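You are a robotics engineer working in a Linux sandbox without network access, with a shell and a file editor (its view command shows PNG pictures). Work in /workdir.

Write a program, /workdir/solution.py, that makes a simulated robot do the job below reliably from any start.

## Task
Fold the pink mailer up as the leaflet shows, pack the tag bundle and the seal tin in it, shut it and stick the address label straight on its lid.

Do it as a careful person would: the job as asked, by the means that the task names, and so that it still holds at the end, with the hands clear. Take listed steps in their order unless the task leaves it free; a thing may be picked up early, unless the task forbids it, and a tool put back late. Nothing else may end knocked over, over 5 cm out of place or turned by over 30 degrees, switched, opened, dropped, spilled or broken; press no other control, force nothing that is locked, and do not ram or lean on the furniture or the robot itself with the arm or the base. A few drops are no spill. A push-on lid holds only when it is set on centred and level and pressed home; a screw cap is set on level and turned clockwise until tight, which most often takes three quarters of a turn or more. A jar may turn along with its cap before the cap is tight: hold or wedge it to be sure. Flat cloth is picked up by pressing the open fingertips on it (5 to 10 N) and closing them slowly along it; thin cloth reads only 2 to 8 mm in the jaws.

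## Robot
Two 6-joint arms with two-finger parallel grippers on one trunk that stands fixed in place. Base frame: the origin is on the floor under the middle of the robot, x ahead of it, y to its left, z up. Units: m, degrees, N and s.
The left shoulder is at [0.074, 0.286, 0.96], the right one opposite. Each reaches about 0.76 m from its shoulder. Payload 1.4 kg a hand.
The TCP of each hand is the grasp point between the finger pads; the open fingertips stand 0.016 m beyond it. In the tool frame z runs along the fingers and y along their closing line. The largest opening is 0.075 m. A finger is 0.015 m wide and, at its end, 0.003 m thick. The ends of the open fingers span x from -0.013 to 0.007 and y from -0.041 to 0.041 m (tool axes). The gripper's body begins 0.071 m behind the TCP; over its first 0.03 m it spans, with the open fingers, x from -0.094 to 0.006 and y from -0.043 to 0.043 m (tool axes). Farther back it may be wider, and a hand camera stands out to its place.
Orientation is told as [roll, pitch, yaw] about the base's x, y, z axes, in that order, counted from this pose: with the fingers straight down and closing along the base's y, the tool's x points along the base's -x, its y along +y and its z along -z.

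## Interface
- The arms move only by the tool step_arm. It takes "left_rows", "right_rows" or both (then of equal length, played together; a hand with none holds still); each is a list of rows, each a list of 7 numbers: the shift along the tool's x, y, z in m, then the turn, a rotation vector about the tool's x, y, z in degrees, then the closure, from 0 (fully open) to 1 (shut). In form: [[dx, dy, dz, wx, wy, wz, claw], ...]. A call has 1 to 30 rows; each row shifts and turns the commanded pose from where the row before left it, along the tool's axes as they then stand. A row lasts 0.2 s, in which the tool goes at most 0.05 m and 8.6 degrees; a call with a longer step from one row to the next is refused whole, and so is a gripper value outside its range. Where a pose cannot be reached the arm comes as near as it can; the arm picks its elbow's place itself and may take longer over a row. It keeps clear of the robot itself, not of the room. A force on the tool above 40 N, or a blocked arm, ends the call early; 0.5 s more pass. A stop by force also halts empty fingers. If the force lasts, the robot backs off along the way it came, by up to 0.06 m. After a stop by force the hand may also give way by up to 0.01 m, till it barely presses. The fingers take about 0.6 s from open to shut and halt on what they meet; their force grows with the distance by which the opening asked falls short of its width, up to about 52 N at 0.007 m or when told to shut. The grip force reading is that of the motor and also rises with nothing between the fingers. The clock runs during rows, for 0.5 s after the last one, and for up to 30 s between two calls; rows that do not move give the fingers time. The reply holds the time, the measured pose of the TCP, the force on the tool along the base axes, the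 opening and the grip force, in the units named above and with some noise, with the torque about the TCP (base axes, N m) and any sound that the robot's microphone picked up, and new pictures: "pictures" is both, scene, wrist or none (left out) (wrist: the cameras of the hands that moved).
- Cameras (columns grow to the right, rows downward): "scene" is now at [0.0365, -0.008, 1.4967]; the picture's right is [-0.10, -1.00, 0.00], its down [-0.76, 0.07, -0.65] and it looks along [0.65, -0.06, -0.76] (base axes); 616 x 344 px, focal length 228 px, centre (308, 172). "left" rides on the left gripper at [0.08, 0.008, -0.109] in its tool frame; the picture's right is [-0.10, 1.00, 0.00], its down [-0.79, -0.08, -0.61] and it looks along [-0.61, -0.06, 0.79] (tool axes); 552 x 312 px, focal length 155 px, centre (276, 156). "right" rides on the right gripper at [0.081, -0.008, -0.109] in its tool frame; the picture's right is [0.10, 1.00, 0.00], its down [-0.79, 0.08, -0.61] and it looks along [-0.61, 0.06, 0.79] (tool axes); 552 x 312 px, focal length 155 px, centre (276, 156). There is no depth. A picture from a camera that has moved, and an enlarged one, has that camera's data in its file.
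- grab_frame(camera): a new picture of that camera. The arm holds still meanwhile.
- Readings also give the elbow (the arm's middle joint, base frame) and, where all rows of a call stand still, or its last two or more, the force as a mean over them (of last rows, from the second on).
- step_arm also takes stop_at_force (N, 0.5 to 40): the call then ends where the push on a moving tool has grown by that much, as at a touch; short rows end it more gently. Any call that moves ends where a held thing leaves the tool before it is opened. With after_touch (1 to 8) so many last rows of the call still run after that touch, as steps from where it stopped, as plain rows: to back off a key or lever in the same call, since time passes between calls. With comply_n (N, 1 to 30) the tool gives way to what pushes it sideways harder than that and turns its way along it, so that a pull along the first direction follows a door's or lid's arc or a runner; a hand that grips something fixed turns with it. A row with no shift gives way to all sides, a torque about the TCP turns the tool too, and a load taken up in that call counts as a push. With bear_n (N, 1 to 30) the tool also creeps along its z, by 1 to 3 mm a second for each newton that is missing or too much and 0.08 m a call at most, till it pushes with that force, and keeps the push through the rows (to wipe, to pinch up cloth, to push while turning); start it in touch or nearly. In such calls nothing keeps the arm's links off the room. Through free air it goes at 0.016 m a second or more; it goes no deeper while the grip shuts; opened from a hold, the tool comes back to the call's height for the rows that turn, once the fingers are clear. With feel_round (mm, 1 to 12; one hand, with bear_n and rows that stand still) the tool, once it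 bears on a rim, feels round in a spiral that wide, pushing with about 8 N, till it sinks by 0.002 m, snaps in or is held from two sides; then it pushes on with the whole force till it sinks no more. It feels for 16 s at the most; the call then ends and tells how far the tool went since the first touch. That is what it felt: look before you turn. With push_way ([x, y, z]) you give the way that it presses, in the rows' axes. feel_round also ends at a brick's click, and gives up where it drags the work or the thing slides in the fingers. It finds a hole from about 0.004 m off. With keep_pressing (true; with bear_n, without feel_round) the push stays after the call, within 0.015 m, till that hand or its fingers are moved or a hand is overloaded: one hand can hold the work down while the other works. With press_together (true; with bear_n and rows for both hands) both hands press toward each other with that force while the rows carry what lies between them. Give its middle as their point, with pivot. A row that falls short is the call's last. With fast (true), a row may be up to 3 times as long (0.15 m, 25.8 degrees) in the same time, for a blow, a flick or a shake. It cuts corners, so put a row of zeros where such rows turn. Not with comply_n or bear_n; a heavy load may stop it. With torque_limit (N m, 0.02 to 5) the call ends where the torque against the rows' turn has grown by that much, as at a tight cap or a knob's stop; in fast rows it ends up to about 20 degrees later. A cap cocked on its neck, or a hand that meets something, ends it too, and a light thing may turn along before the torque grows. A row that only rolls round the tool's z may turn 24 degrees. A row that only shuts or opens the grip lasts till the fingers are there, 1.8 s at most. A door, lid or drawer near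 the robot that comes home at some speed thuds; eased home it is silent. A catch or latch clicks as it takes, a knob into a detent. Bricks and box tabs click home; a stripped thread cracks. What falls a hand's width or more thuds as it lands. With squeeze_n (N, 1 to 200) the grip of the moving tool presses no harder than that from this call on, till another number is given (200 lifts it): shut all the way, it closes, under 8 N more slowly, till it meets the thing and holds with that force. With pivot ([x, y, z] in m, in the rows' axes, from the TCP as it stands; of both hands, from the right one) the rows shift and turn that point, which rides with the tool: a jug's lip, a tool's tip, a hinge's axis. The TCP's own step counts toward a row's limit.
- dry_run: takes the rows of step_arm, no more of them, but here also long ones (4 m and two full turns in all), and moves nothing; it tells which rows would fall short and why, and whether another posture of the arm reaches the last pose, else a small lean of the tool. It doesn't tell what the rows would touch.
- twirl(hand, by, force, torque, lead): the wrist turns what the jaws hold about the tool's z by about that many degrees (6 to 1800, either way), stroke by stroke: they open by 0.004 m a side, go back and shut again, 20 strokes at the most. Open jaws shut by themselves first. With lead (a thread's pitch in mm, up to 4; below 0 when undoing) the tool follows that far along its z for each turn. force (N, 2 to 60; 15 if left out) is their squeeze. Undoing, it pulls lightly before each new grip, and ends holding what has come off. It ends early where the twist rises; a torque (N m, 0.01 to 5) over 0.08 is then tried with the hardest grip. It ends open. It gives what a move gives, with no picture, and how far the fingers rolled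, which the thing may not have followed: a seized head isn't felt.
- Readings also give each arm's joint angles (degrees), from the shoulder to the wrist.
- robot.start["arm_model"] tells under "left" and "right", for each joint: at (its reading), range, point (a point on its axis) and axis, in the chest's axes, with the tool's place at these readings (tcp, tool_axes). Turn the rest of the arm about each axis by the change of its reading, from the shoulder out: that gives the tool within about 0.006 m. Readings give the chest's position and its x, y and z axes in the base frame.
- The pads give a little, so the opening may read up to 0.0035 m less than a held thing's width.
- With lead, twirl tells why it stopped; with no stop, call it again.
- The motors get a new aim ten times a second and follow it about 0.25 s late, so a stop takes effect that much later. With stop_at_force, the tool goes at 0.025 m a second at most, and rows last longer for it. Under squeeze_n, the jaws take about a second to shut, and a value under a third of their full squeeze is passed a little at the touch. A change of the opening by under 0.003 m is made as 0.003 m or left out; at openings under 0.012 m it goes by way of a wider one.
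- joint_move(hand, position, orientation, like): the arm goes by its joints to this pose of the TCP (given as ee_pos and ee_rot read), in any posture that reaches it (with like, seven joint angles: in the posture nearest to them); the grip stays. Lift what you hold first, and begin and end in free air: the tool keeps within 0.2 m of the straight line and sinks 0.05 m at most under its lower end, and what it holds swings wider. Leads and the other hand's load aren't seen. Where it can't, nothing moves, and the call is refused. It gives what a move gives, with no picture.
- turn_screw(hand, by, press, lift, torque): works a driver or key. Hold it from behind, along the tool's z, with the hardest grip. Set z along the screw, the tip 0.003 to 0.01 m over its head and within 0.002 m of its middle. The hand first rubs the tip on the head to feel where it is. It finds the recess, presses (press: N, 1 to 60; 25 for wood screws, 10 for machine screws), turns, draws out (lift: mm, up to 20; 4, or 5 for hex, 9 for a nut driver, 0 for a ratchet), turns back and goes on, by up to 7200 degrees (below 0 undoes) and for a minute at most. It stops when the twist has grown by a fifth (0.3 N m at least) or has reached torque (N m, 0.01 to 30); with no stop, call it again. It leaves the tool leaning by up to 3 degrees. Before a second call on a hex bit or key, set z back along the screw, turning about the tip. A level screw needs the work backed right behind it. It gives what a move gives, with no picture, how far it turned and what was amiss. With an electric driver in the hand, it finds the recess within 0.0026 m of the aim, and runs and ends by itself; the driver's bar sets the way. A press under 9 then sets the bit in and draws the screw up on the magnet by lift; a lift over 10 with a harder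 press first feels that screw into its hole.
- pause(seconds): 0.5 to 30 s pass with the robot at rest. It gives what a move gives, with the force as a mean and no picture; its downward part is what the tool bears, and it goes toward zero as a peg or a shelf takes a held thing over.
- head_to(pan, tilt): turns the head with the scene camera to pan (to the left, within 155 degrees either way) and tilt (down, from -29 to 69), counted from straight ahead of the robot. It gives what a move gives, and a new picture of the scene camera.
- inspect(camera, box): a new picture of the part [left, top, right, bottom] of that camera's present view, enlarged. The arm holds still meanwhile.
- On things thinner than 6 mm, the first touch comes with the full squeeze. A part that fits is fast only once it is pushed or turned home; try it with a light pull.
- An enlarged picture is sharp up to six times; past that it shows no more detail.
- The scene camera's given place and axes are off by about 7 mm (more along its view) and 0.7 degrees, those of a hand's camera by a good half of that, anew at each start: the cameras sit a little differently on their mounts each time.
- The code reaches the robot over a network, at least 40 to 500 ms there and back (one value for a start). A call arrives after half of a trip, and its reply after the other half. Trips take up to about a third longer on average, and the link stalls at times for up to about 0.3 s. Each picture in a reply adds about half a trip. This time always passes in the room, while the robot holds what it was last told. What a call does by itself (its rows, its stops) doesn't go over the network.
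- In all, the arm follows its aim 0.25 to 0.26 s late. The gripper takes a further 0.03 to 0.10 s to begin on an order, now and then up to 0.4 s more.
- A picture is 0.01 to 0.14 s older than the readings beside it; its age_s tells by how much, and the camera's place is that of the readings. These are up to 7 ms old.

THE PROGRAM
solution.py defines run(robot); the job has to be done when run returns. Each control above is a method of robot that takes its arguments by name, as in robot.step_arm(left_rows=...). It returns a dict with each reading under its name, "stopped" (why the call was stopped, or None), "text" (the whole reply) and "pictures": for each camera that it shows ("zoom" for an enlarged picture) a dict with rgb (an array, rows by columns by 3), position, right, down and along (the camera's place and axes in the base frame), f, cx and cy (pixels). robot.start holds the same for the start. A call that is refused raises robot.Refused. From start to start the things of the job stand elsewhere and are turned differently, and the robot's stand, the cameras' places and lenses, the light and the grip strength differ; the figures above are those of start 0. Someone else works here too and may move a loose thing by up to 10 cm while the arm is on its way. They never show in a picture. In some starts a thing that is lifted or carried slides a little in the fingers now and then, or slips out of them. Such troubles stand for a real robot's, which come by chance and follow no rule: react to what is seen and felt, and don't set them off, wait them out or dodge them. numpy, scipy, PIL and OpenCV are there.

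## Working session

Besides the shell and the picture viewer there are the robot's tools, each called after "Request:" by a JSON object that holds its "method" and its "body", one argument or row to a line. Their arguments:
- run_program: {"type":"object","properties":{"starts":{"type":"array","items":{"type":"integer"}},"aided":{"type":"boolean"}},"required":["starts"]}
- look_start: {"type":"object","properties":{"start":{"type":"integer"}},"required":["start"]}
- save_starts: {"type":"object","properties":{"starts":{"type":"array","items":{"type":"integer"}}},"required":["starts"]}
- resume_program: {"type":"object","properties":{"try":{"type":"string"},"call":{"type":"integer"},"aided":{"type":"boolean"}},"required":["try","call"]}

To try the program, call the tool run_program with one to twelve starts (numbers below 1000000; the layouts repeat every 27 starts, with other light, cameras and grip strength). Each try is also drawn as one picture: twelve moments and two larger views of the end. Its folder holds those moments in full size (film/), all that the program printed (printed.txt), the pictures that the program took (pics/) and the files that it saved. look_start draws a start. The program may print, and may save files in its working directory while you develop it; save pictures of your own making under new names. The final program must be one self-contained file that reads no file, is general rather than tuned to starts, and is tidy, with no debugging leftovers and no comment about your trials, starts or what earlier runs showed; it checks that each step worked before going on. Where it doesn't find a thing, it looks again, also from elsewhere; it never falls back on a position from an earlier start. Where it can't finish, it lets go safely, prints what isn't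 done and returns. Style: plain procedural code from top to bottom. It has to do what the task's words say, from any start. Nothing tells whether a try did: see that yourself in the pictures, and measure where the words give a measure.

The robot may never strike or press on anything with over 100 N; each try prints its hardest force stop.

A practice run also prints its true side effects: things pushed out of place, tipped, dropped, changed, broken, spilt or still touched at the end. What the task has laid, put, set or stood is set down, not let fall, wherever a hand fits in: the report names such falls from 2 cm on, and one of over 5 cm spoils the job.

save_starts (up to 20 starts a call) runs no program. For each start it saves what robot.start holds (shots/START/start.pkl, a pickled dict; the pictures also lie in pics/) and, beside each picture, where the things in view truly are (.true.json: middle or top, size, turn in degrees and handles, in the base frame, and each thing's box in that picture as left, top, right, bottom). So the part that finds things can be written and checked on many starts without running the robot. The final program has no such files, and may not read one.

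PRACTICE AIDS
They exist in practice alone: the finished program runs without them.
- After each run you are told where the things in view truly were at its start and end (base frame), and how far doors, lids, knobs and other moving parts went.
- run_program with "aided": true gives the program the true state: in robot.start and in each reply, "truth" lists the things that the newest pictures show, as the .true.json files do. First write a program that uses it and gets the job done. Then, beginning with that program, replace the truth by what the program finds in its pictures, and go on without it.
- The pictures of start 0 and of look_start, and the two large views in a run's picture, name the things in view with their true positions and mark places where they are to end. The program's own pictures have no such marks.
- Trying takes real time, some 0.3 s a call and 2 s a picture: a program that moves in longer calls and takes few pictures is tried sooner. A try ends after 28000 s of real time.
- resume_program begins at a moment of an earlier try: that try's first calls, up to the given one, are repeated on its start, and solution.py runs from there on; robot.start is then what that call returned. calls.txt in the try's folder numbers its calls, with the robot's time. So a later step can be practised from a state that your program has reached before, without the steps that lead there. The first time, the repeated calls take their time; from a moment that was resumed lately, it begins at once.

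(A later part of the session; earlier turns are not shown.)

View /tmp/m.png

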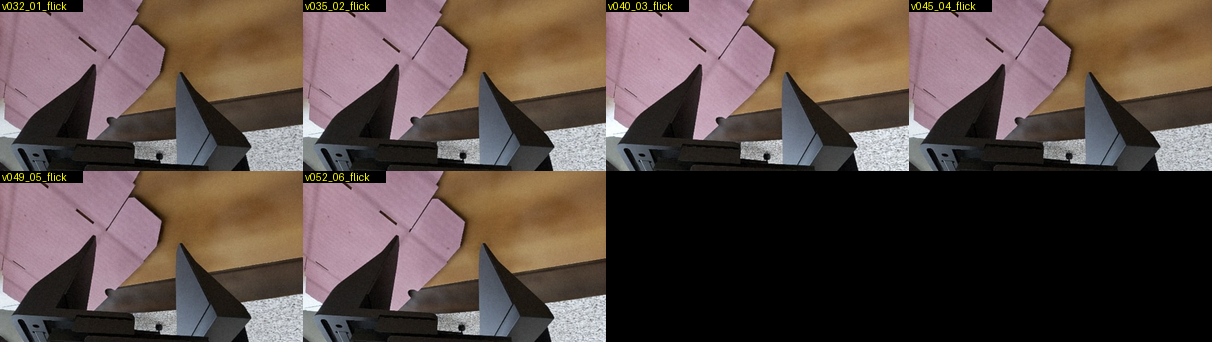

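```bash
cd /workdir; ls; ls dev; wc -l dev/*.py; cat dev/core.py
```

```text
dev
pics
runs
shots
solution.py
start0
acts.py
build.py
cal1.py
cal2.py
cal3.py
core.py
devtools.py
e1.py
e10.py
e11.py
e12.py
e13.py
e14.py
e15.py
e16.py
e17.py
e18.py
e19.py
e2.py
e20.py
e21.py
e22.py
e23.py
e24.py
e3.py
e4.py
e5.py
e6.py
e7.py
e8.py
e9.py
lib0.py
mont.py
off.py
plan.py
topdown.py
v.sh
vis.py
vis0.py
x0.py
  143 dev/acts.py
    9 dev/build.py
   14 dev/cal1.py
   27 dev/cal2.py
   18 dev/cal3.py
  118 dev/core.py
   34 dev/devtools.py
   21 dev/e1.py
   11 dev/e10.py
   27 dev/e11.py
   25 dev/e12.py
   20 dev/e13.py
   22 dev/e14.py
   17 dev/e15.py
    8 dev/e16.py
   14 dev/e17.py
   22 dev/e18.py
   27 dev/e19.py
   27 dev/e2.py
   28 dev/e20.py
   23 dev/e21.py
   18 dev/e22.py
   18 dev/e23.py
   22 dev/e24.py
   15 dev/e3.py
   17 dev/e4.py
   22 dev/e5.py
   18 dev/e6.py
   17 dev/e7.py
   19 dev/e8.py
   26 dev/e9.py
   88 dev/lib0.py
   15 dev/mont.py
    7 dev/off.py
   63 dev/plan.py
   14 dev/topdown.py
  108 dev/vis.py
  112 dev/vis0.py
   49 dev/x0.py
 1303 total
import numpy as np, cv2
from scipy.ndimage import map_coordinates
from scipy.spatial.transform import Rotation as Rot
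HANDS=('left','right')
SIDE={'left':1,'right':-1}
DOWN=np.diag([-1.,1,-1])
AHEAD=np.array([[0.,0,1],[0,1,0],[-1,0,0]])
TIP=np.array([0,0,0.016])
LOW=np.array([-140,-85,-86,-87,-87,-117.]); HIGH=np.array([140,115,83,87,87,117.])
BAND=np.array([0.22,0.6,0.42,0.28,0.42,0.42])
STIFF=np.radians([80,80,80,10,10,10.])
X,Y,Z=np.eye(3)
S={}
def turn(axis,deg):
    a=np.radians(deg); x,y,z=axis; K=np.array([[0,-z,y],[z,0,-x],[-y,x,0.]])
    return np.eye(3)+np.sin(a)*K+(1-np.cos(a))*K@K
def rv(v): return Rot.from_rotvec(np.radians(v)).as_matrix()
def rvec(R): return Rot.from_matrix(R).as_rotvec(degrees=True)
def unit(v): return np.asarray(v,float)/np.linalg.norm(v)
def chain(hand,q):
    a,f,ph=np.radians(np.cumsum(q[1:4])); H=turn(Z,q[0]); o=np.array([0.06,0.3*SIDE[hand],0.96])
    elbow=np.array([0.02+0.264*np.sin(a),0,0.264*np.cos(a)])
    wrist=elbow+[0.245*np.cos(f)+0.06*np.sin(f),0,0.06*np.cos(f)-0.245*np.sin(f)]
    centre=wrist+[0.074*np.cos(ph),0,-0.074*np.sin(ph)]
    R=H@turn(Y,np.degrees(ph))@turn(Z,q[4])@turn(X,q[5])@AHEAD
    return o+H@elbow,o+H@wrist,o+H@centre,R
def tool(hand,q):
    *_,centre,R=chain(hand,q)
    return centre+R@[0.0441,0,0.1663],R
def joints(hand,p,R):
    d=p-R@[0.0441,0,0.1663]-[0.06,0.3*SIDE[hand],0.96]
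    head=np.arctan2(d[...,1],d[...,0]); c,s=np.cos(head)[...,None],np.sin(head)[...,None]
    out,across=c*R[...,0,:]+s*R[...,1,:],c*R[...,1,:]-s*R[...,0,:]
    ph=(np.arctan2(-R[...,2,2],out[...,2])+1.6)%(2*np.pi)-1.6
    yaw=np.arcsin(np.clip(across[...,2],-1,1)); roll=np.arctan2(across[...,0],across[...,1])
    r=np.hypot(d[...,0],d[...,1])-0.02-0.074*np.cos(ph); z=d[...,2]+0.074*np.sin(ph); fore=np.hypot(0.245,0.06)
    c=(r*r+z*z-0.264**2-fore**2)/(2*0.264*fore); bend=np.arccos(np.clip(c,-1,1))
    a=np.arctan2(r,z)-np.arctan2(fore*np.sin(bend),0.264+fore*np.cos(bend)); b=bend-np.arctan2(0.245,0.06)
    return np.degrees(np.stack([head,a,b,ph-a-b,yaw,roll],-1)),c
def reachable(hand,p,R):
    q,c=joints(hand,p-R@TIP,R)
    return np.minimum(np.minimum(q-LOW,HIGH-q).min(-1),(0.96-c)*100)
def reading(r,hand):
    return np.array(r[hand+'_ee_pos']),Rot.from_euler('xyz',r[hand+'_ee_rot'],degrees=True).as_matrix()@DOWN
def sag(hand,q):
    elbow,wrist,centre,R=chain(hand,q); out=turn(Z,q[0])[:,0]; body=centre+0.065*R[:,2]
    def load(at,*masses): return 9.81*sum(m*(c-at)@out for m,c in masses)
    return load(elbow,(1.0,(elbow+wrist)/2),(0.8,centre),(0.7,body)),load(wrist,(0.8,centre),(0.7,body)),-6.9*(body-centre)@np.cross(Z,R[:,2]*0+turn(Z,q[0])@turn(Y,q[1:4].sum())@Z)
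CAL0=np.r_[np.zeros(12),0.15,0.4,0.,-0.2]
CAL_SD=np.r_[0.8,1.5,1.5,2,2,2.5,[0.003]*3,[0.35]*3,0.15,0.3,0.4,0.06]
def bent(hand,q,cal,way):
    t=sag(hand,q)
    return q+cal[:6]+[cal[15]*way[0],0,cal[12]*t[0],cal[13]*t[1],cal[14]*t[2],0]
def begin(robot):
    S.update(robot=robot,r=robot.start)
    for h in HANDS:
        p,R=reading(robot.start,h); q=joints(h,p,R)[0]
        S[h]=dict(cmd=(p,R),claw=0.,q=q,way=np.zeros(6),bias=np.zeros(6),cal=CAL0.copy(),fix=np.zeros(3),load=np.zeros(3),goal=(p+R@TIP,R))
def read_q(hand): return joints(hand,*reading(S['r'],hand))[0]
def where(hand):
    A=S[hand]; p,R=tool(hand,bent(hand,read_q(hand),A['cal'],A['way']))
    return p+R@TIP+A['fix'],R
def wanted(hand,p,R):
    A=S[hand]; qt,c=joints(hand,p-R@TIP-A['fix'],R); q=qt
    for _ in range(2): q=q+qt-bent(hand,q,A['cal'],A['way'])
    return q
def rows_to(hand,q,claw):
    A=S[hand]
    if A['load'].any():
        J=jacobian(hand,q)[:3]; give=A['load']@J/STIFF; q=q+give*min(1,0.045/np.linalg.norm(J@np.radians(give)))
    A['way']=np.clip(A['way']+(q-A['q'])/0.25,-1,1); A['q']=q; A['claw']=claw
    p,R=tool(hand,np.clip(q+A['bias']+BAND*A['way'],LOW-0.8,HIGH+0.8)); p0,R0=A['cmd']; A['cmd']=(p,R)
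    w=rvec(R0.T@R); n=int(max(1,np.ceil(np.linalg.norm(p-p0)/0.049),np.ceil(np.linalg.norm(w)/8.5)))
    return [[*map(float,(R0@rv(w*k/n)).T@(p-p0)/n),*map(float,w/n),float(claw)] for k in range(n)]
def play(rows,hold=0,**options):
    n=max(len(x) for x in rows.values())+hold
    for h in rows: rows[h]=rows[h]+[[0.]*6+[float(S[h]['claw'])]]*(n-len(rows[h]))
    for k in range(0,n,30):
        r=S['r']=S['robot'].step_arm(**{h+'_rows':rows[h][k:k+30] for h in rows},**options)
        if r['stopped'] or 'out of reach' in r['text']: raise RuntimeError('stop %s %s'%(r['stopped'],[l for l in r['text'].split('\n') if 'reach' in l]))
    return r
def move(step=0.025,swing=6,hold=0,by_joints=False,opt={},**ways):
    ways={h:w if isinstance(w,list) else [w] for h,w in ways.items()}; rows={h:[] for h in ways}
    for k in range(max(len(w) for w in ways.values())):
        legs={}; loads={}
        for h,w in ways.items():
            if k<len(w):
                p0,R0=S[h]['goal']; p,R,claw,*load=w[k]; loads[h]=(S[h]['load'],np.array(load[0] if load else np.zeros(3),float))
                legs[h]=(p0,R0,p0 if p is None else np.array(p,float),R0 if R is None else R,S[h]['claw'] if claw is None else claw)
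        n=int(np.ceil(max(max(np.linalg.norm(p-p0)/step,np.linalg.norm(rvec(R0.T@R))/swing,1) for p0,R0,p,R,_ in legs.values())))
        for h,(p0,R0,p,R,claw) in legs.items():
            if reachable(h,p,R)<0: log('  !! unreachable',h,p,joints(h,p-R@TIP,R))
            w=rvec(R0.T@R); q0=S[h]['q']; q1=wanted(h,p,R)
            m=max(n,int(np.abs(q1-q0).max()/swing)) if by_joints else n
            for a in np.arange(1,m+1)/m:
                S[h]['load']=(1-a)*loads[h][0]+a*loads[h][1]
                rows[h]+=rows_to(h,q0+a*(q1-q0) if by_joints else wanted(h,p0+a*(p-p0),R0@rv(a*w)),claw)
            S[h]['goal']=(p,R)
    return play(rows,hold,**opt)
def settle(*hands,tol=0.001,tries=3):
    for _ in range(tries):
        rows={}
        for h in hands:
            A=S[h]
            if np.linalg.norm(where(h)[0]-A['goal'][0])>tol:
                q=wanted(h,*A['goal']); e=q-read_q(h); old=A['way'].copy()
                A['q']=q-np.where(abs(e)>0.12,e,0)*2
                A['bias']=A['bias']+np.where((abs(e)>0.12)&(e*old<0),0.6*e,e)
                rows[h]=rows_to(h,q,A['claw'])
        if not rows: break
        play(rows)
def aimed(z,x):
    z=unit(z); y=unit(np.cross(z,x)); return np.array([np.cross(y,z),y,z]).T
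def jacobian(hand,q):
    p,R=tool(hand,q); J=[]
    for k in range(6):
        p1,R1=tool(hand,q+0.01*np.eye(6)[k]); J.append(np.r_[p1+R1@TIP-p-R@TIP,np.radians(rvec(R1@R.T))]/np.radians(0.01))
    return np.array(J).T
```

```bash
cd /workdir; cat dev/vis.py; cat dev/devtools.py
```

```text
TABLE=0.750; CARD=0.0015
def mirrored(half): return half+[(-x,y) for x,y in half[::-1]]
PANELS={}
def add_panel(name,parent,at,axis,poly,free):
    PANELS[name]=dict(parent=parent,at=np.array([*at,0])/1000.,axis=np.array([*axis,0.]),poly=np.c_[np.array(poly,float),np.zeros(len(poly))]/1000.,free=free)
add_panel('base',None,(0,0),(1,0),[(85.8,-56),(85.8,56),(-85.8,56),(-85.8,-56)],[])
add_panel('front','base',(0,-56),(-1,0),mirrored([(83.5,-56),(83.5,-113.3),(11.2,-113.3),(8.6,-107.2),(4.2,-103.9)]),range(1,8))
add_panel('back','base',(0,56),(1,0),mirrored([(83.5,56),(83.5,113.8)]),[])
add_panel('lid','back',(0,113.8),(1,0),mirrored([(78,113.8),(78,223.4)]),[])
add_panel('tuck','lid',(0,223.4),(1,0),mirrored([(73.3,223.4),(73.3,255),(71.6,263),(66.8,270.6),(60,275.5),(51.5,277.3)]),range(0,11))
for s,k in ((1,'R'),(-1,'L')):
    def sided(poly,t=1): return [(s*x,t*y) for x,y in poly]
    ear=[(83.5,58.5),(135.3,58.5),(135.3,96.3),(110.5,110.7),(83.5,112.2)]
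    add_panel('fear'+k,'front',(s*83.5,0),(0,-s),sided(ear,-1),range(4))
    add_panel('bear'+k,'back',(s*83.5,0),(0,-s),sided(ear),range(4))
    add_panel('outer'+k,'base',(s*85.8,0),(0,-s),sided([(85.8,-56.8),(143.8,-56.8),(143.8,56.8),(85.8,56.8)]),[0,2])
    add_panel('top'+k,'outer'+k,(s*143.8,0),(0,-s),sided([(143.8,-54),(148.6,-53.5),(148.6,53.5),(143.8,54)]),[0,2])
    add_panel('inner'+k,'top'+k,(s*148.6,0),(0,-s),sided([(148.6,-53.5),(205.3,-50.7),(205.3,50.7),(148.6,53.5)]),range(3))
    add_panel('wing'+k,'lid',(s*78,0),(0,-s),sided([(78,115),(93,121.3),(102.5,128.5),(113,140.5),(127.4,163),(127.4,202),(78,219.8)]),range(6))
NAMES=list(PANELS)
def frames(box):
    F={}
    for n,P in PANELS.items():
        if P['parent'] is None: F[n]=(box['R'],box['p']); continue
        R,t=F[P['parent']]; H=turn(P['axis'],box.get(n,0))
        F[n]=(R@H,t+R@(P['at']-H@P['at']))
    return F
def flat_box(x,y,yaw): return dict(p=np.array([x,y,TABLE+CARD/2]),R=turn((0,0,1),yaw))
def camera(pic):
    return dict(p=np.array(pic['position'],float),R=Rot.from_matrix(np.array([pic['right'],pic['down'],pic['along']]).T).as_matrix(),f=pic['f'],c=np.array([pic['cx'],pic['cy']])-0.5,rgb=pic['rgb'])
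def project(cam,X):
    d=(X-cam['p'])@cam['R']
    return cam['c']+cam['f']*d[...,:2]/np.maximum(d[...,2:],1e-3)
def ground(cam,uv,z):
    d=np.concatenate([(np.asarray(uv,float)-cam['c'])/cam['f'],np.ones(np.shape(uv)[:-1]+(1,))],-1)@cam['R'].T
    return cam['p']+d*((z-cam['p'][2])/d[...,2:])
def classes(rgb):
    a=cv2.GaussianBlur(rgb.astype('f4'),(0,0),0.7); r,g,b=a[...,0],a[...,1],a[...,2]
    rg=(r-g)/(r+g+20); bg=(b-g)/(b+g+20)
    lit=np.clip((r-45)/20,0,1)
    pink=np.clip((rg-0.04)/0.05,0,1)*np.clip((bg+0.16)/0.14,0,1)*lit
    wood=np.clip((rg-0.04)/0.05,0,1)*np.clip((-0.02-bg)/0.14,0,1)*lit
    return pink,wood
def edge_samples(step):
    S=[]
    for k,(n,P) in enumerate(PANELS.items()):
        poly=P['poly']; area=np.cross(poly,np.roll(poly,-1,0))[:,2].sum()
        for i in range(len(poly)):
            a,b=poly[i],poly[(i+1)%len(poly)]; L=np.linalg.norm(b-a); m=int(round(L/step)); t=(b-a)/L
            out=np.sign(area)*np.array([t[1],-t[0],0])
            S+=[(k,*(a+(b-a)*(j+0.5)/m),*t,*out) for j in range(m)]
    S=np.array(S); return S[:,0].astype(int),S[:,1:4],S[:,4:7],S[:,7:10]
SAMPLES=edge_samples(0.005)
def placed(box):
    F=frames(box); k,X,T,O=SAMPLES
    R=np.array([F[n][0] for n in NAMES])[k]; t=np.array([F[n][1] for n in NAMES])[k]
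    return np.einsum('nij,nj->ni',R,X)+t,R
def silhouette(box,cam,shape):
    m=np.zeros(shape[:2],'u1')
    for n,(R,t) in frames(box).items():
        X=PANELS[n]['poly']@R.T+t
        if ((X-cam['p'])@cam['R'][:,2]).min()>0.01: cv2.fillPoly(m,[np.round(project(cam,X)*16).astype('i4')],1,shift=4)
    return m
def sample(img,uv): return map_coordinates(img,[uv[...,1],uv[...,0]],order=1,cval=0.0)
def match_outline(box,cam,reach):
    if 'pink' not in cam: cam['pink'],cam['wood']=classes(cam['rgb'])
    X,R=placed(box); k,_,T,O=SAMPLES; N=R[:,:,2]
    lift=N*np.sign(np.sum(N*(cam['p']-X),1))[:,None]*CARD/2; X=X+lift
    uv=project(cam,X); t=project(cam,X+1e-3*np.einsum('nij,nj->ni',R,T))-uv; o=project(cam,X+1e-3*np.einsum('nij,nj->ni',R,O))-uv
    n=np.c_[t[:,1],-t[:,0]]; n/=np.linalg.norm(n,axis=1,keepdims=True)+1e-9; n*=np.sign(np.sum(n*o,1))[:,None]
    H,W=cam['pink'].shape; sil=silhouette(box,cam,(H,W)).astype('f4')
    depth=(X-cam['p'])@cam['R'][:,2]
    ok=(depth>0.03)&(uv[:,0]>3)&(uv[:,0]<W-4)&(uv[:,1]>3)&(uv[:,1]<H-4)&(sample(sil,uv+2.5*n)<0.1)&(sample(sil,uv+5*n)<0.1)&(sample(sil,uv-2.5*n)>0.9)
    i=np.flatnonzero(ok); s=np.arange(-reach-4,reach+4.1,0.5)
    P=uv[i,None]+s[None,:,None]*n[i,None]; pk=sample(cam['pink'],P); wd=sample(cam['wood'],P)
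    cp=np.cumsum(pk,1); cw=np.cumsum(wd,1); j=np.arange(8,len(s)-8)
    score=(cp[:,j]-cp[:,j-7])/7*(cw[:,j+7]-cw[:,j])/7
    b=np.argmax(score*(1-0.3*(s[j]/reach)**2),1); q=score[np.arange(len(i)),b]; b=j[b]
    win=b[:,None]+np.arange(-5,6); rows=np.arange(len(i))[:,None]
    frac=pk[rows,win]/(pk[rows,win]+wd[rows,win]+1e-3)
    off=s[b]-2.75+0.5*frac.sum(1)
    good=q>0.4; i=i[good]
    return dict(i=i,uv=uv[i]+off[good,None]*n[i],n=n[i],lift=lift[i],tried=int(ok.sum()))
def fit(make,x,sigma,reaches,prior=None):
    x=np.array(x,float); sigma=np.array(sigma,float); x0=x.copy() if prior is None else prior
    for reach in reaches:
        box,cams=make(x); M=[match_outline(box,c,reach) for c in cams]
        def resid(x):
            box,cams=make(x); X=placed(box)[0]
            return np.concatenate([np.sum((project(c,X[m['i']]+m['lift'])-m['uv'])*m['n'],1) for c,m in zip(cams,M)])
        r=resid(x); J=np.array([(resid(x+np.eye(len(x))[k]*sigma[k]*0.01)-r)/0.01 for k in range(len(x))]).T
        d=np.zeros(len(x))
        for scale in (max(reach/2,1),max(reach/4,0.8),max(reach/8,0.6)):
            w=1/(1+((r+J@d)/scale)**2)**2/ max(scale,1.5)**2
            A=J.T@(J*w[:,None])+np.eye(len(x)); d=-np.linalg.solve(A,J.T@(w*r)+(x-x0)/sigma)
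        x=x+d*sigma
    e=r+J@d
    return x,dict(n=int((abs(e)<1.2).sum()),tried=sum(m['tried'] for m in M),rms=float(np.median(abs(e))) if len(e) else 9,sd=np.sqrt(np.diag(np.linalg.inv(A)))*sigma,M=M)
def moved(cam,x,about):
    Q=rv(x[3:6]); return dict(cam,R=Q@cam['R'],p=about+Q@(cam['p']-about)+x[:3])
def draw(box,cam,M=None,k=2):
    im=cv2.resize(np.ascontiguousarray(cam['rgb']),None,fx=k,fy=k,interpolation=cv2.INTER_CUBIC)
    for n,(R,t) in frames(box).items():
        X=PANELS[n]['poly']@R.T+t
        if ((X-cam['p'])@cam['R'][:,2]).min()>0.01: cv2.polylines(im,[np.round(((project(cam,X)+0.5)*k-0.5)*16).astype('i4')],True,(0,255,0),1,cv2.LINE_AA,4)
    if M:
        for u in M['uv']: cv2.circle(im,tuple(np.round((u+0.5)*k-0.5).astype(int)),1,(0,0,255),-1)
    return im
import pickle,base64,copy,time,os
from PIL import Image
np.set_printoptions(precision=4,suppress=True,linewidth=170)
DEV=dict(n=0,states={},pic=0)
def log(*a):
    with open('log.txt','a') as f: print('[%d]'%DEV['n'],*a,file=f)
class Counted:
    def __init__(s,robot): s._r=robot; s.start=robot.start; s.Refused=robot.Refused
    def __getattr__(s,name):
        def call(**kw):
            r=getattr(s._r,name)(**kw); DEV['n']+=1
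            if isinstance(r,dict):
                if 'truth' in r and r.get('pictures'): DEV['truth']=r['truth']
                if r.get('sound') or r.get('heard') or any(w in r['text'] for w in ('click','thud','crack','sound','heard')): log('  SOUND',[l for l in r['text'].split('\n') if any(w in l for w in ('click','thud','crack','sound','heard'))])
            return r
        return call
def mark(tag):
    st={k:v for k,v in S.items() if k not in('robot','r')}; st['r']={k:v for k,v in S['r'].items() if k not in ('pictures','truth')}
    with open('mark_%s.pkl'%tag,'wb') as f: pickle.dump((DEV['n'],st),f)
    log('MARK',tag,DEV['n'])
def restore(robot,blob):
    n,st=pickle.loads(base64.b64decode(blob)); S.update(st); S['robot']=robot; DEV['n']=n
def show(h,tag=''):
    p,R=where(h); g=S[h]['goal']; r=S['r']; b=S.get('box',dict(R=np.eye(3),p=np.zeros(3)))
    log(tag,h,'tip',((p-b['p'])@b['R']*1000).round(1),'err',((p-g[0])@b['R']*1000).round(1),'F',(np.array(r[h+'_ft_force'])@b['R']).round(1),'gap',r[h+'_finger_gap'],'q',read_q(h).round())
TN={'front':'front wall','back':'back wall','lid':'lid','tuck':'tuck flap'}
for k,w in (('L','left'),('R','right')): TN.update({'fear'+k:w+' front ear','bear'+k:w+' back ear','outer'+k:w+' outer wall','top'+k:w+' wall top','inner'+k:w+' inner wall','wing'+k:w+' lid wing'})
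def truth(tag=''):
    T={t['name'].replace('pink mailer ',''):t for t in DEV.get('truth',[])}; s=''
    if 'pink mailer' in T: m=T['pink mailer']; s+='%s %d t%s | '%(' '.join('%d'%round(1000*v) for v in m['centre']),m['yaw'],m['tilt'])
    log('   T',tag,s+' '.join('%s %.0f'%(k,T[n]['now']) for k,n in TN.items() if n in T and abs(T[n]['now'])>0.5))
    DEV['T']=T; return T
def save(im,tag):
    DEV['pic']+=1; Image.fromarray(np.ascontiguousarray(im)).save('v%03d_%02d_%s.jpg'%(DEV['n'],DEV['pic'],tag),quality=88)
```

```bash
cd /workdir; cat dev/plan.py; cat dev/acts.py
```

```text
from scipy.spatial.distance import cdist
OTHER={'left':'right','right':'left'}
FINGER=np.array([(x,3+0.3*d,-d) for d in (0,15,35,60,85) for x in (6,0.5-0.49*d,-5-0.98*d)])/1000
BODY=np.array([(x,y,-d) for x in (6,-27,-60,-94) for y in (-43,0,43) for d in (87,117)])/1000
BALLS=np.array([(-44,0,-130,33),(-44,0,-160,36),(85,0,-133,25),(50,0,-150,16),(15,0,-155,18)])/1000
TRUNK=np.array([(0.03,y,z,0.1) for y in np.arange(-0.35,0.4,0.07) for z in (0.85,0.95)]+[(0,0,z,0.09) for z in (1.1,1.25,1.4)])
def thick(points,r=0.): return np.c_[points,np.full(len(points),r)]
def arm_balls(hand,tip,R):
    q=joints(hand,tip-R@TIP,R)[0]; elbow,wrist,centre,_=chain(hand,q); motor=centre+turn(Z,q[0])@turn(Y,q[1:4].sum())@Z*0.045
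    return np.r_[np.c_[tip+BALLS[:,:3]@R.T,BALLS[:,3]],thick(np.r_[[centre,motor],np.linspace(wrist,elbow,6)],0.04)]
def shape(hand,tip,R,claw):
    finger=FINGER+[0,0.0375*(1-claw),0]
    return np.r_[thick(tip+np.r_[finger,finger*[1,-1,1],BODY]@R.T),arm_balls(hand,tip,R)]
def gap(hand,tip,R,claw,things,fingers=True):
    x,y,z=((things[:,:3]-tip)@R*1000).T; y=np.abs(y); w=y-37.5*(1-claw)
    near=np.max([x-6,-94-x,y-43,z+87,-117-z],0)
    if fingers: near=np.minimum(near,np.max([x-6,(0.98*z-5-x)/1.4,-w,(w-3+0.3*z)/1.04,z,-z-87],0))
    balls=arm_balls(hand,tip,R)
    near=np.minimum(near/1000,(cdist(things[:,:3],balls[:,:3])-balls[:,3]).min(1))
    return (near-things[:,3]).min()
def headroom(hand,tip,R,claw):
    s=shape(hand,tip,R,claw); high=np.linalg.norm(s[:,:3]-tip,axis=1)>0.065
    return min((s[high,2]-s[high,3]).min()-TABLE,(cdist(s[:-5,:3],TRUNK[:,:3])-s[:-5,3:]-TRUNK[:,3]).min())
def panel_points(P):
    poly=P['poly']; rim=[np.linspace(a,b,int(np.linalg.norm(b-a)/0.009)+1,endpoint=False) for a,b in zip(poly,np.roll(poly,-1,0))]
    grid=[(x,y,0) for x in np.arange(poly[:,0].min()+0.008,poly[:,0].max(),0.016) for y in np.arange(poly[:,1].min()+0.008,poly[:,1].max(),0.016) if cv2.pointPolygonTest(poly[:,:2].astype('f4'),(x,y),False)>0]
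    return np.concatenate(rim+[np.reshape(grid,(-1,3))])
POINTS={n:panel_points(P) for n,P in PANELS.items()}
def card(box,names=NAMES):
    F=frames(box)
    return thick(np.concatenate([POINTS[n]@F[n][0].T+F[n][1] for n in names]),CARD/2)
def branch(name): return [name]+[m for n,P in PANELS.items() if P['parent']==name for m in branch(n)]
def raised(points): return points[points[:,2]>TABLE+0.004]
def around(hand):
    o=OTHER[hand]
    return np.r_[shape(o,*S[o]['goal'],S[o]['claw'])+[0,0,0,0.008],S['room']]
def leanings(tilts,rolls=16):
    return np.array([rv(t*turn(Z,a)[:,0])@turn(Z,r)@DOWN for t in tilts for a in np.arange(0,360,22.5 if t else 360) for r in np.arange(rolls)*360/rolls])
def short(value,want): return max(0,1-value/want)**2*10
def best(options,extra):
    top=(np.inf,None)
    for cost,option in sorted(options,key=lambda o:o[0]):
        if cost>=top[0]: break
        cost+=extra(option,top[0]-cost)
        if cost<top[0]: top=(cost,option)
    return top
def tip_pose(hand,q):
    p,R=tool(hand,q); return p+R@TIP,R
def route(hand,tip,R,claw):
    things=np.r_[card(S['box']),around(hand)]; q0=joints(hand,S[hand]['goal'][0]-S[hand]['goal'][1]@TIP,S[hand]['goal'][1])[0]; q1=joints(hand,tip-R@TIP,R)[0]
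    def room(q):
        pose=tip_pose(hand,q); return min(gap(hand,*pose,claw,things),headroom(hand,*pose,claw),pose[0][2]-TABLE)
    need=min(0.025,room(q0),room(q1)); rng=np.random.default_rng(0)
    def free(a,b,need):
        steps=np.linspace(a,b,int(np.abs((b-a)*[1,1,1,0.5,0.4,0.25]).max()/2.5)+3)[1:-1]
        return all(room(q)>need for q in steps[rng.permutation(len(steps))])
    if free(q0,q1,need-0.004): return [(tip,R,claw)]
    for k in range(400):
        vias=[np.clip(q0+f*(q1-q0)+rng.normal([0,-8,-8,10,0,0],[12,10,12,15,12,10])*(0.6+k/200),LOW+3,HIGH-3) for f in ([0.5],[0.1,0.9])[k%2]]
        way=[q0,*vias,q1]
        if all(room(v)>need and reachable(hand,*tip_pose(hand,v))>2 for v in vias) and all(free(a,b,need-0.004-k*2e-5) for a,b in zip(way,way[1:])): return [(*tip_pose(hand,v),claw) for v in vias]+[(tip,R,claw)]
    raise RuntimeError('no free way for the %s hand'%hand)
def travel(hand,tip,R,claw): move(by_joints=True,**{hand:route(hand,tip,R,claw)})
def sweep(hand,poses): return np.concatenate([shape(hand,*p[:3]) for p in poses])+[0,0,0,0.008]
def strain(hand,poses,want=12): return short(min(reachable(hand,p[0],p[1]) for p in poses),want)
def crowding(hand,poses,things,want=0.025,limit=np.inf):
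    cost=0
    for k,p in enumerate(poses):
        cost=max(cost,short(min(gap(hand,*p[:3],things[k] if isinstance(things,list) else things),headroom(hand,*p[:3])+0.01),want))
        if cost>limit: break
    return cost
def plan_hold(hand,spots,things,want=0.022):
    box=S['box']; options=[]; Rs=leanings((0,18,32,45),8); low=(TIPS@Rs[:,2].T).min(0); things=things[np.unique(np.round(things/0.01),axis=0,return_index=True)[1]]
    for k,(x,y) in enumerate(spots):
        tips=spot(box,'base',x,y,0.75)-low[:,None]*Z; margin=np.minimum(reachable(hand,tips,Rs),reachable(hand,tips-0.04*Rs[:,:,2],Rs))
        options+=[(short(m,15)+1+R[2,2]+k/5,(tip,R)) for m,tip,R in zip(margin,tips,Rs) if m>3]
    return best(options,lambda o,limit:crowding(hand,[(*o,1)],things,want))
def hold(hand,tip,R,force=15):
    travel(hand,tip-0.04*R[:,2],R,1); move(**{hand:(tip+0.008*Z,R,1)}); settle(hand,tries=2)
    move(step=0.008,**{hand:[(tip,R,1),(tip,R,1,-Z*force/3),(tip,R,1,-Z*force*2/3),(tip,R,1,-Z*force)]})
def back_off(hand,far=0.04,claw=None):
    tip,R=S[hand]['goal']; move(**{hand:[(tip,R,claw),(tip-far*R[:,2],R,claw)]})
def park(*hands):
    for hand in hands or HANDS:
        tip=np.array([0.30,0.46*SIDE[hand],0.98])
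        if np.linalg.norm(S[hand]['goal'][0]-tip)>0.001: travel(hand,tip,turn(Z,20*SIDE[hand])@turn(Y,-15)@DOWN,1)
def tipped(box,back,front):
    Q=box['R']@turn(X,-back)
    return dict(box,R=Q,p=box['p']+(box['R']-Q)@[0,0.056,0],back=back,front=front)
def rel(p,R): return '%d,%d,%d lean %.1f,%.1f x %.1f,%.1f,%.1f'%(*((p-S['box']['p'])@S['box']['R']*1000),*(-R[:,2]@S['box']['R'])[:2],*(R[:,0]@S['box']['R']))
def lying(name): return name=='base' or abs(S['box'].get(name,0))<6 and lying(PANELS[name]['parent'])
def cplx(P): return P[...,0]+1j*P[...,1]
def space(z): return sample(S['free'],np.stack([(z.imag+0.7)/0.005,z.real/0.005],-1))
def shoves():
    flat=[n for n in NAMES if lying(n)]; k,P,_,O=SAMPLES; P,O=cplx(P),cplx(O); solid=cplx(np.concatenate([POINTS[n] for n in flat]))
    edge=np.isin(k,[NAMES.index(n) for n in flat])&(np.abs((P+0.016*O)[:,None]-solid).min(1)>0.0148); P,O=P[edge][1::3],O[edge][1::3]
    centre=solid.mean(); radius=np.abs(solid-centre).mean()
    P,O,slant,length=[a.ravel() for a in np.broadcast_arrays(P[:,None,None],O[:,None,None],np.radians([-16,0,16])[:,None],np.array([0.012,0.025,0.045,0.07,0.1]))]
    force=-O*np.exp(1j*slant); spin=(np.conj(P-centre)*force).imag/radius**2+1e-6; pole=centre+1j*force/spin
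    return P,O,pole,np.sign(spin)*length/np.abs(P-pole)
def misplaced(z,yaw,goal,rim):
    tight=np.maximum(0,0.03-space(z[...,None]+np.exp(1j*yaw)[...,None]*rim)).max(-1)
    return np.hypot(np.abs(z-goal[0])/0.015,((yaw-goal[1]+np.pi)%(2*np.pi)-np.pi)/0.08)+tight*400,tight
def nudge(x,y,yaw):
    box=S['box']; z=cplx(box['p']); a=np.radians(rvec(box['R'])[2]); e=np.exp(1j*a); goal=(x+1j*y,np.radians(yaw)); P,O,pole,angle=shoves(); rim=np.unique(P)[::2]
    shift=pole*(1-np.exp(1j*angle)); now,tight=misplaced(z,a,goal,rim); z1,a1=z+e*shift,a+angle; after,tight1=misplaced(z1,a1,goal,rim)
    first=np.argsort(after+1000*np.maximum(0,tight1-max(tight,0.012)))[:150]; z2,a2=z1[first,None]+np.exp(1j*a1[first,None])*shift,a1[first,None]+angle
    second=np.argsort(misplaced(z2,a2,goal,rim[:1])[0],1)[:,:40]; later=misplaced(np.take_along_axis(z2,second,1),np.take_along_axis(a2,second,1),goal,rim)[0].min(1)
    score=np.minimum(after[first],0.75*later+0.25*after[first]+0.3); options=[]; Rs=leanings((0,22,42),6); things=np.r_[raised(card(box)),S['room']]
    for i,cost in zip(first,score):
        if cost>now-0.8: continue
        line=z+e*np.r_[P[i]+0.014*O[i],pole[i]+(P[i]+0.004*O[i]-pole[i])*np.exp(1j*angle[i]*np.linspace(0,1,5))]; line=np.c_[line.real,line.imag,np.full(6,TABLE)]
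        if space(cplx(line)).min()<0.012 or (line@S['edge'][:3]).min()<S['edge'][3]: continue
        for hand in HANDS:
            margin=np.min([reachable(hand,p,Rs) for p in (line[0],line[0]+0.05*Z,line[-1])],0)
            options+=[(cost+short(m,15)/3+1-R[2,2]**2,(hand,i,[(p-Z*(TIPS@R[2]).min(),R,1) for p in line])) for m,R in zip(margin,Rs) if m>3]
    cost,option=best(options,lambda o,limit:crowding(o[0],o[2][:1],things,0.02)+crowding(o[0],o[2][-1:],S['room'],0.02))
    if cost>now-0.5: log('placed %.1f'%now); return False
    hand,i,way=option; tip,R,_=way[0]; log('nudge',hand,'now %.1f -> %.1f'%(now,cost),np.round(P[i]*1000),'expect',np.round(z1[i]*1000),np.degrees(a1[i]).round())
    park(OTHER[hand]); travel(hand,tip+0.04*Z,R,1); move(**{hand:(tip+0.006*Z,R,1)}); settle(hand,tries=1)
    move(step=0.012,hold=1,**{hand:[(tip,R,1,-2*Z),(tip,R,1,-3*Z)]+[(*p,2*unit(p[0]-p0[0])-3*Z) for p0,p in zip(way,way[1:])]})
    tip=way[-1][0]-0.006*unit(way[-1][0]-way[-2][0]); box.update(flat_box(z1[i].real,z1[i].imag,np.degrees(a1[i])))
    move(**{hand:[(tip,R,1,-Z),(tip+0.04*Z,R,1)]}); return True
def place(x,y,yaw):
    for k in range(10):
        if not nudge(x,y,yaw): break
        park(); look('nudged',130)
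WEDGE=np.array([(1,0,0,6),(-1,0,0.98,5),(0,1,0.3,3),(0,-1,0.3,3),(0,0,1,0),(0,0,-1,87)])/[1,1,1,1000]
TIPS=np.array([(x,y,0) for x in (-5,6) for y in (-3,3)])/1000
CREASE=1.0
def set_by(angle): return max(0,0.6*(angle-12))
def resistance(name,rest,angle):
    P=PANELS[name]; return CREASE*np.ptp(P['poly']@P['axis'])*np.clip((angle-rest)/(12+rest/1.5),0,1)
def standoff(at,R,n,points):
    rate=WEDGE[:,:3]@R.T@n+1e-9; s=(WEDGE[:,3]-(points[:,:3]-at)@R@WEDGE[:,:3].T)/rate
    leave=np.where(rate>0,s,np.inf).min(1); hit=leave>np.where(rate<0,s,-np.inf).max(1); own=(TIPS@R.T@n).max()
    return own+CARD/2,max(0,leave[hit].max(initial=own)-own)
def plan_push(hand,name,spots,top,tilts=(0,15,30,45,60)):
    box=S['box']; a0=box.get(name,0); moving=branch(name); still=[n for n in NAMES if n not in moving]; rest=max(a0,set_by(top))
    angles=np.linspace(a0,top,max(3,int((top-a0)/20)+2)); options=[]; Rs=leanings(tilts,12); things=np.r_[raised(card(box,still)),S['room']]
    states=[dict(box,**{name:a}) for a in [*angles,rest]]; owns=[card(s,moving) for s in states]
    for k,(panel,x,y) in enumerate(spots):
        stations=[(spot(s,panel,x,y),frames(s)[panel][0][:,2],own) for s,own in zip(states,owns)]
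        margin=np.min([reachable(hand,p-far*Rs[:,:,2],Rs) for p,*_ in (stations[0],stations[len(angles)//2],*stations[-2:]) for far in (0,0.04)],0)
        options+=[(short(m,12)+k/8+(1-R[:,2]@unit([0.3,-0.4*SIDE[hand],-1]))*2,(R,stations)) for m,R in zip(margin,Rs) if m>1]
    def laid(R,stations):
        for p,n,own in stations:
            near,more=standoff(p,R,n,own); yield p-n*(near+more),n,more
    def extra(option,limit):
        R,stations=option; cost=0; order=[len(angles)-1,0,*range(1,len(angles)-1)]
        for k,(tip,n,more) in zip(order,laid(R,[stations[k] for k in order])):
            cost=max(cost,short(tip[2]-TABLE,0.008)+more*(300 if k==len(angles)-1 else 60)+short(gap(hand,tip,R,1,stations[k][2],False),0.02))
            if cost<=limit: cost=max(cost,crowding(hand,[(tip,R,1)],things,0.014))
            if cost>limit: break
        return cost
    cost,(R,stations)=best(options,extra); line=list(laid(R,stations))
    lever=np.linalg.norm(stations[1][0]-stations[0][0])/np.radians(angles[1]-angles[0])
    way=[(tip,R,1,n*resistance(name,a0,a)/lever) for (tip,n,_),a in zip(line,angles)]
    def clear(tip,n,_):
        tip=tip-n*0.012; tip[2]=max(tip[2],TABLE+0.006); return [(tip,R,1),(tip-0.045*R[:,2],R,1)]
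    back=[(*w[:3],w[3]*(a-rest)/(top-rest)/2) for w,a in zip(way[-2::-1],angles[-2::-1]) if a>rest+8]
    return cost,dict(enter=clear(*line[0])[::-1],way=way,leave=back+[(line[-1][0],R,1)]+clear(*line[-1]),swept=raised(np.concatenate(owns)),lever=lever,more=[round(1000*l[2]) for l in line])
def lean_in(hand,most=4):
    A=S[hand]; first=A['load']; n=unit(first); give=np.sum((n@jacobian(hand,A['q'])[:3])**2/STIFF)*np.radians(1); more=0
    for _ in range(3):
        behind=(A['goal'][0]-where(hand)[0])@n
        if behind<0.002 or more>=most: break
        more=min(most,more+behind/give); move(hold=1,**{hand:(None,None,None,first+more*n)})
    log('  lean in %.1f + %.1f N'%(np.linalg.norm(first),more))
def fold(hand,name,spots,top,holds,go=True):
    c,plan=plan_push(hand,name,spots,top); box=S['box']
    things=np.r_[sweep(hand,plan['enter']+plan['way']+plan['leave']),plan['swept'],raised(card(box)),S['room']]
    c2,o=plan_hold(OTHER[hand],holds,things)
    log('fold',name,top,hand,round(c,2),'lever %.0f'%(1000*plan['lever']),plan['more'],rel(*plan['way'][0][:2]),'hold',round(c2,2),rel(*o))
    if not go: return c+c2
    assert c+c2<18
    hold(OTHER[hand],*o); travel(hand,*plan['enter'][0]); move(**{hand:plan['enter'][1]}); settle(hand,tries=1)
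    move(step=0.012,hold=1,**{hand:plan['way']}); lean_in(hand); S['robot'].pause(seconds=5); peek(hand,'top_'+name,180)
    move(step=0.015,**{hand:plan['leave']}); box[name]=max(box.get(name,0),set_by(top)); back_off(OTHER[hand])
def pinched(state,name,x,y,az,flip,claw,back=0):
    R=frames(state)[name][0]@turn(Z,az)@turn(X,90)@turn(Z,flip)@DOWN
    return spot(state,name,x,y)-back*R[:,2],R,claw
def plan_pinch(hand,name,grips,states,things):
    options=[]; others=[n for n in NAMES if n!=name]; around=[np.r_[raised(card(s,others)),things] for s in states]
    for k,(x,y,az) in enumerate(grips):
        for flip in (0,180):
            way=[pinched(states[0],name,x,y,az,flip,0.5,0.05)]+[pinched(s,name,x,y,az,flip,c) for s,c in zip([states[0],*states,states[-1]],[0.5]+[1]*len(states)+[0.5])]+[pinched(states[-1],name,x,y,az,flip,0.5,0.05)]
            options.append((strain(hand,way)+k/10,way))
    return best(options,lambda way,limit:crowding(hand,way,around[:1]*2+around+around[-1:]*2,0.012,limit))
def blade(point,az,tilt,claw=0,push=0,down=0,flip=180):
    F=S['box']['R']@turn(Z,az); plane=F@turn(X,tilt)
    return point+0.003*np.sin(np.radians(tilt))*Z+plane[:,1]*0.0375*(1-claw),plane@turn(Z,flip)@DOWN,claw,F[:,1]*push-Z*down
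def spot(box,name,x,y,z=0):
    Q,o=frames(box)[name]; return Q@np.array([x,y,z])/1000+o
def flick_way(x,y,az,reach,rise,flip,tilt=6,push=3.5):
    box=S['box']; inward=turn(Z,az)[:2,1]
    def at(d,z,*rest): return blade(spot(box,'base',*((x,y)+d*inward),z-0.75),az,*rest,flip=flip)
    plant=[at(-4,8,tilt),at(-4,4,tilt),at(-4,0,tilt),at(-4,0,tilt,0,0,2),at(-4,0,tilt,0,0,4),at(-4,0,tilt,0,0,4),at(-2,0,tilt,0,push/2,4)]
    return plant+[at(0,0,tilt,0,push,n) for n in (4,3.5,3.5,2.3,1.2,0)]+[at(z*z/reach/2,z,tilt+12*z/rise,0,push) for z in [*np.linspace(3,rise,8),rise,rise,rise]]+[at(-14,rise-4,tilt+12)]
def swing_way(top):
    box=S['box']
    def at(x,y,az,*rest): return blade(spot(box,'base',x,y,-0.75),az,40,0,*rest)
    under=[blade(spot(box,'base',127,-110,8),30,40),at(126.5,-109.5,30),at(126.5,-109.5,30,0,1),at(121,-100,30,0.7,1),at(117,-95,30,1.5,1)]
    under+=[blade(spot(box,'base',x,y,z),az,40,0,1.2) for x,y,z,az in ((108,-97,4,22),(92,-100,6,12),(72,-101,8,0),(45,-101,10,0))]
    states=[tipped(box,b,4) for b in np.linspace(12,top,5)]
    return under,[blade(spot(s,'front',45,y),0,40,c,1,-0.8*np.cos(np.radians(s['back']))) for s,y,c in zip(states,(-101,-92,-88,-88,-88),(0,0.2,0.4,0.4,0.4))],states
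```

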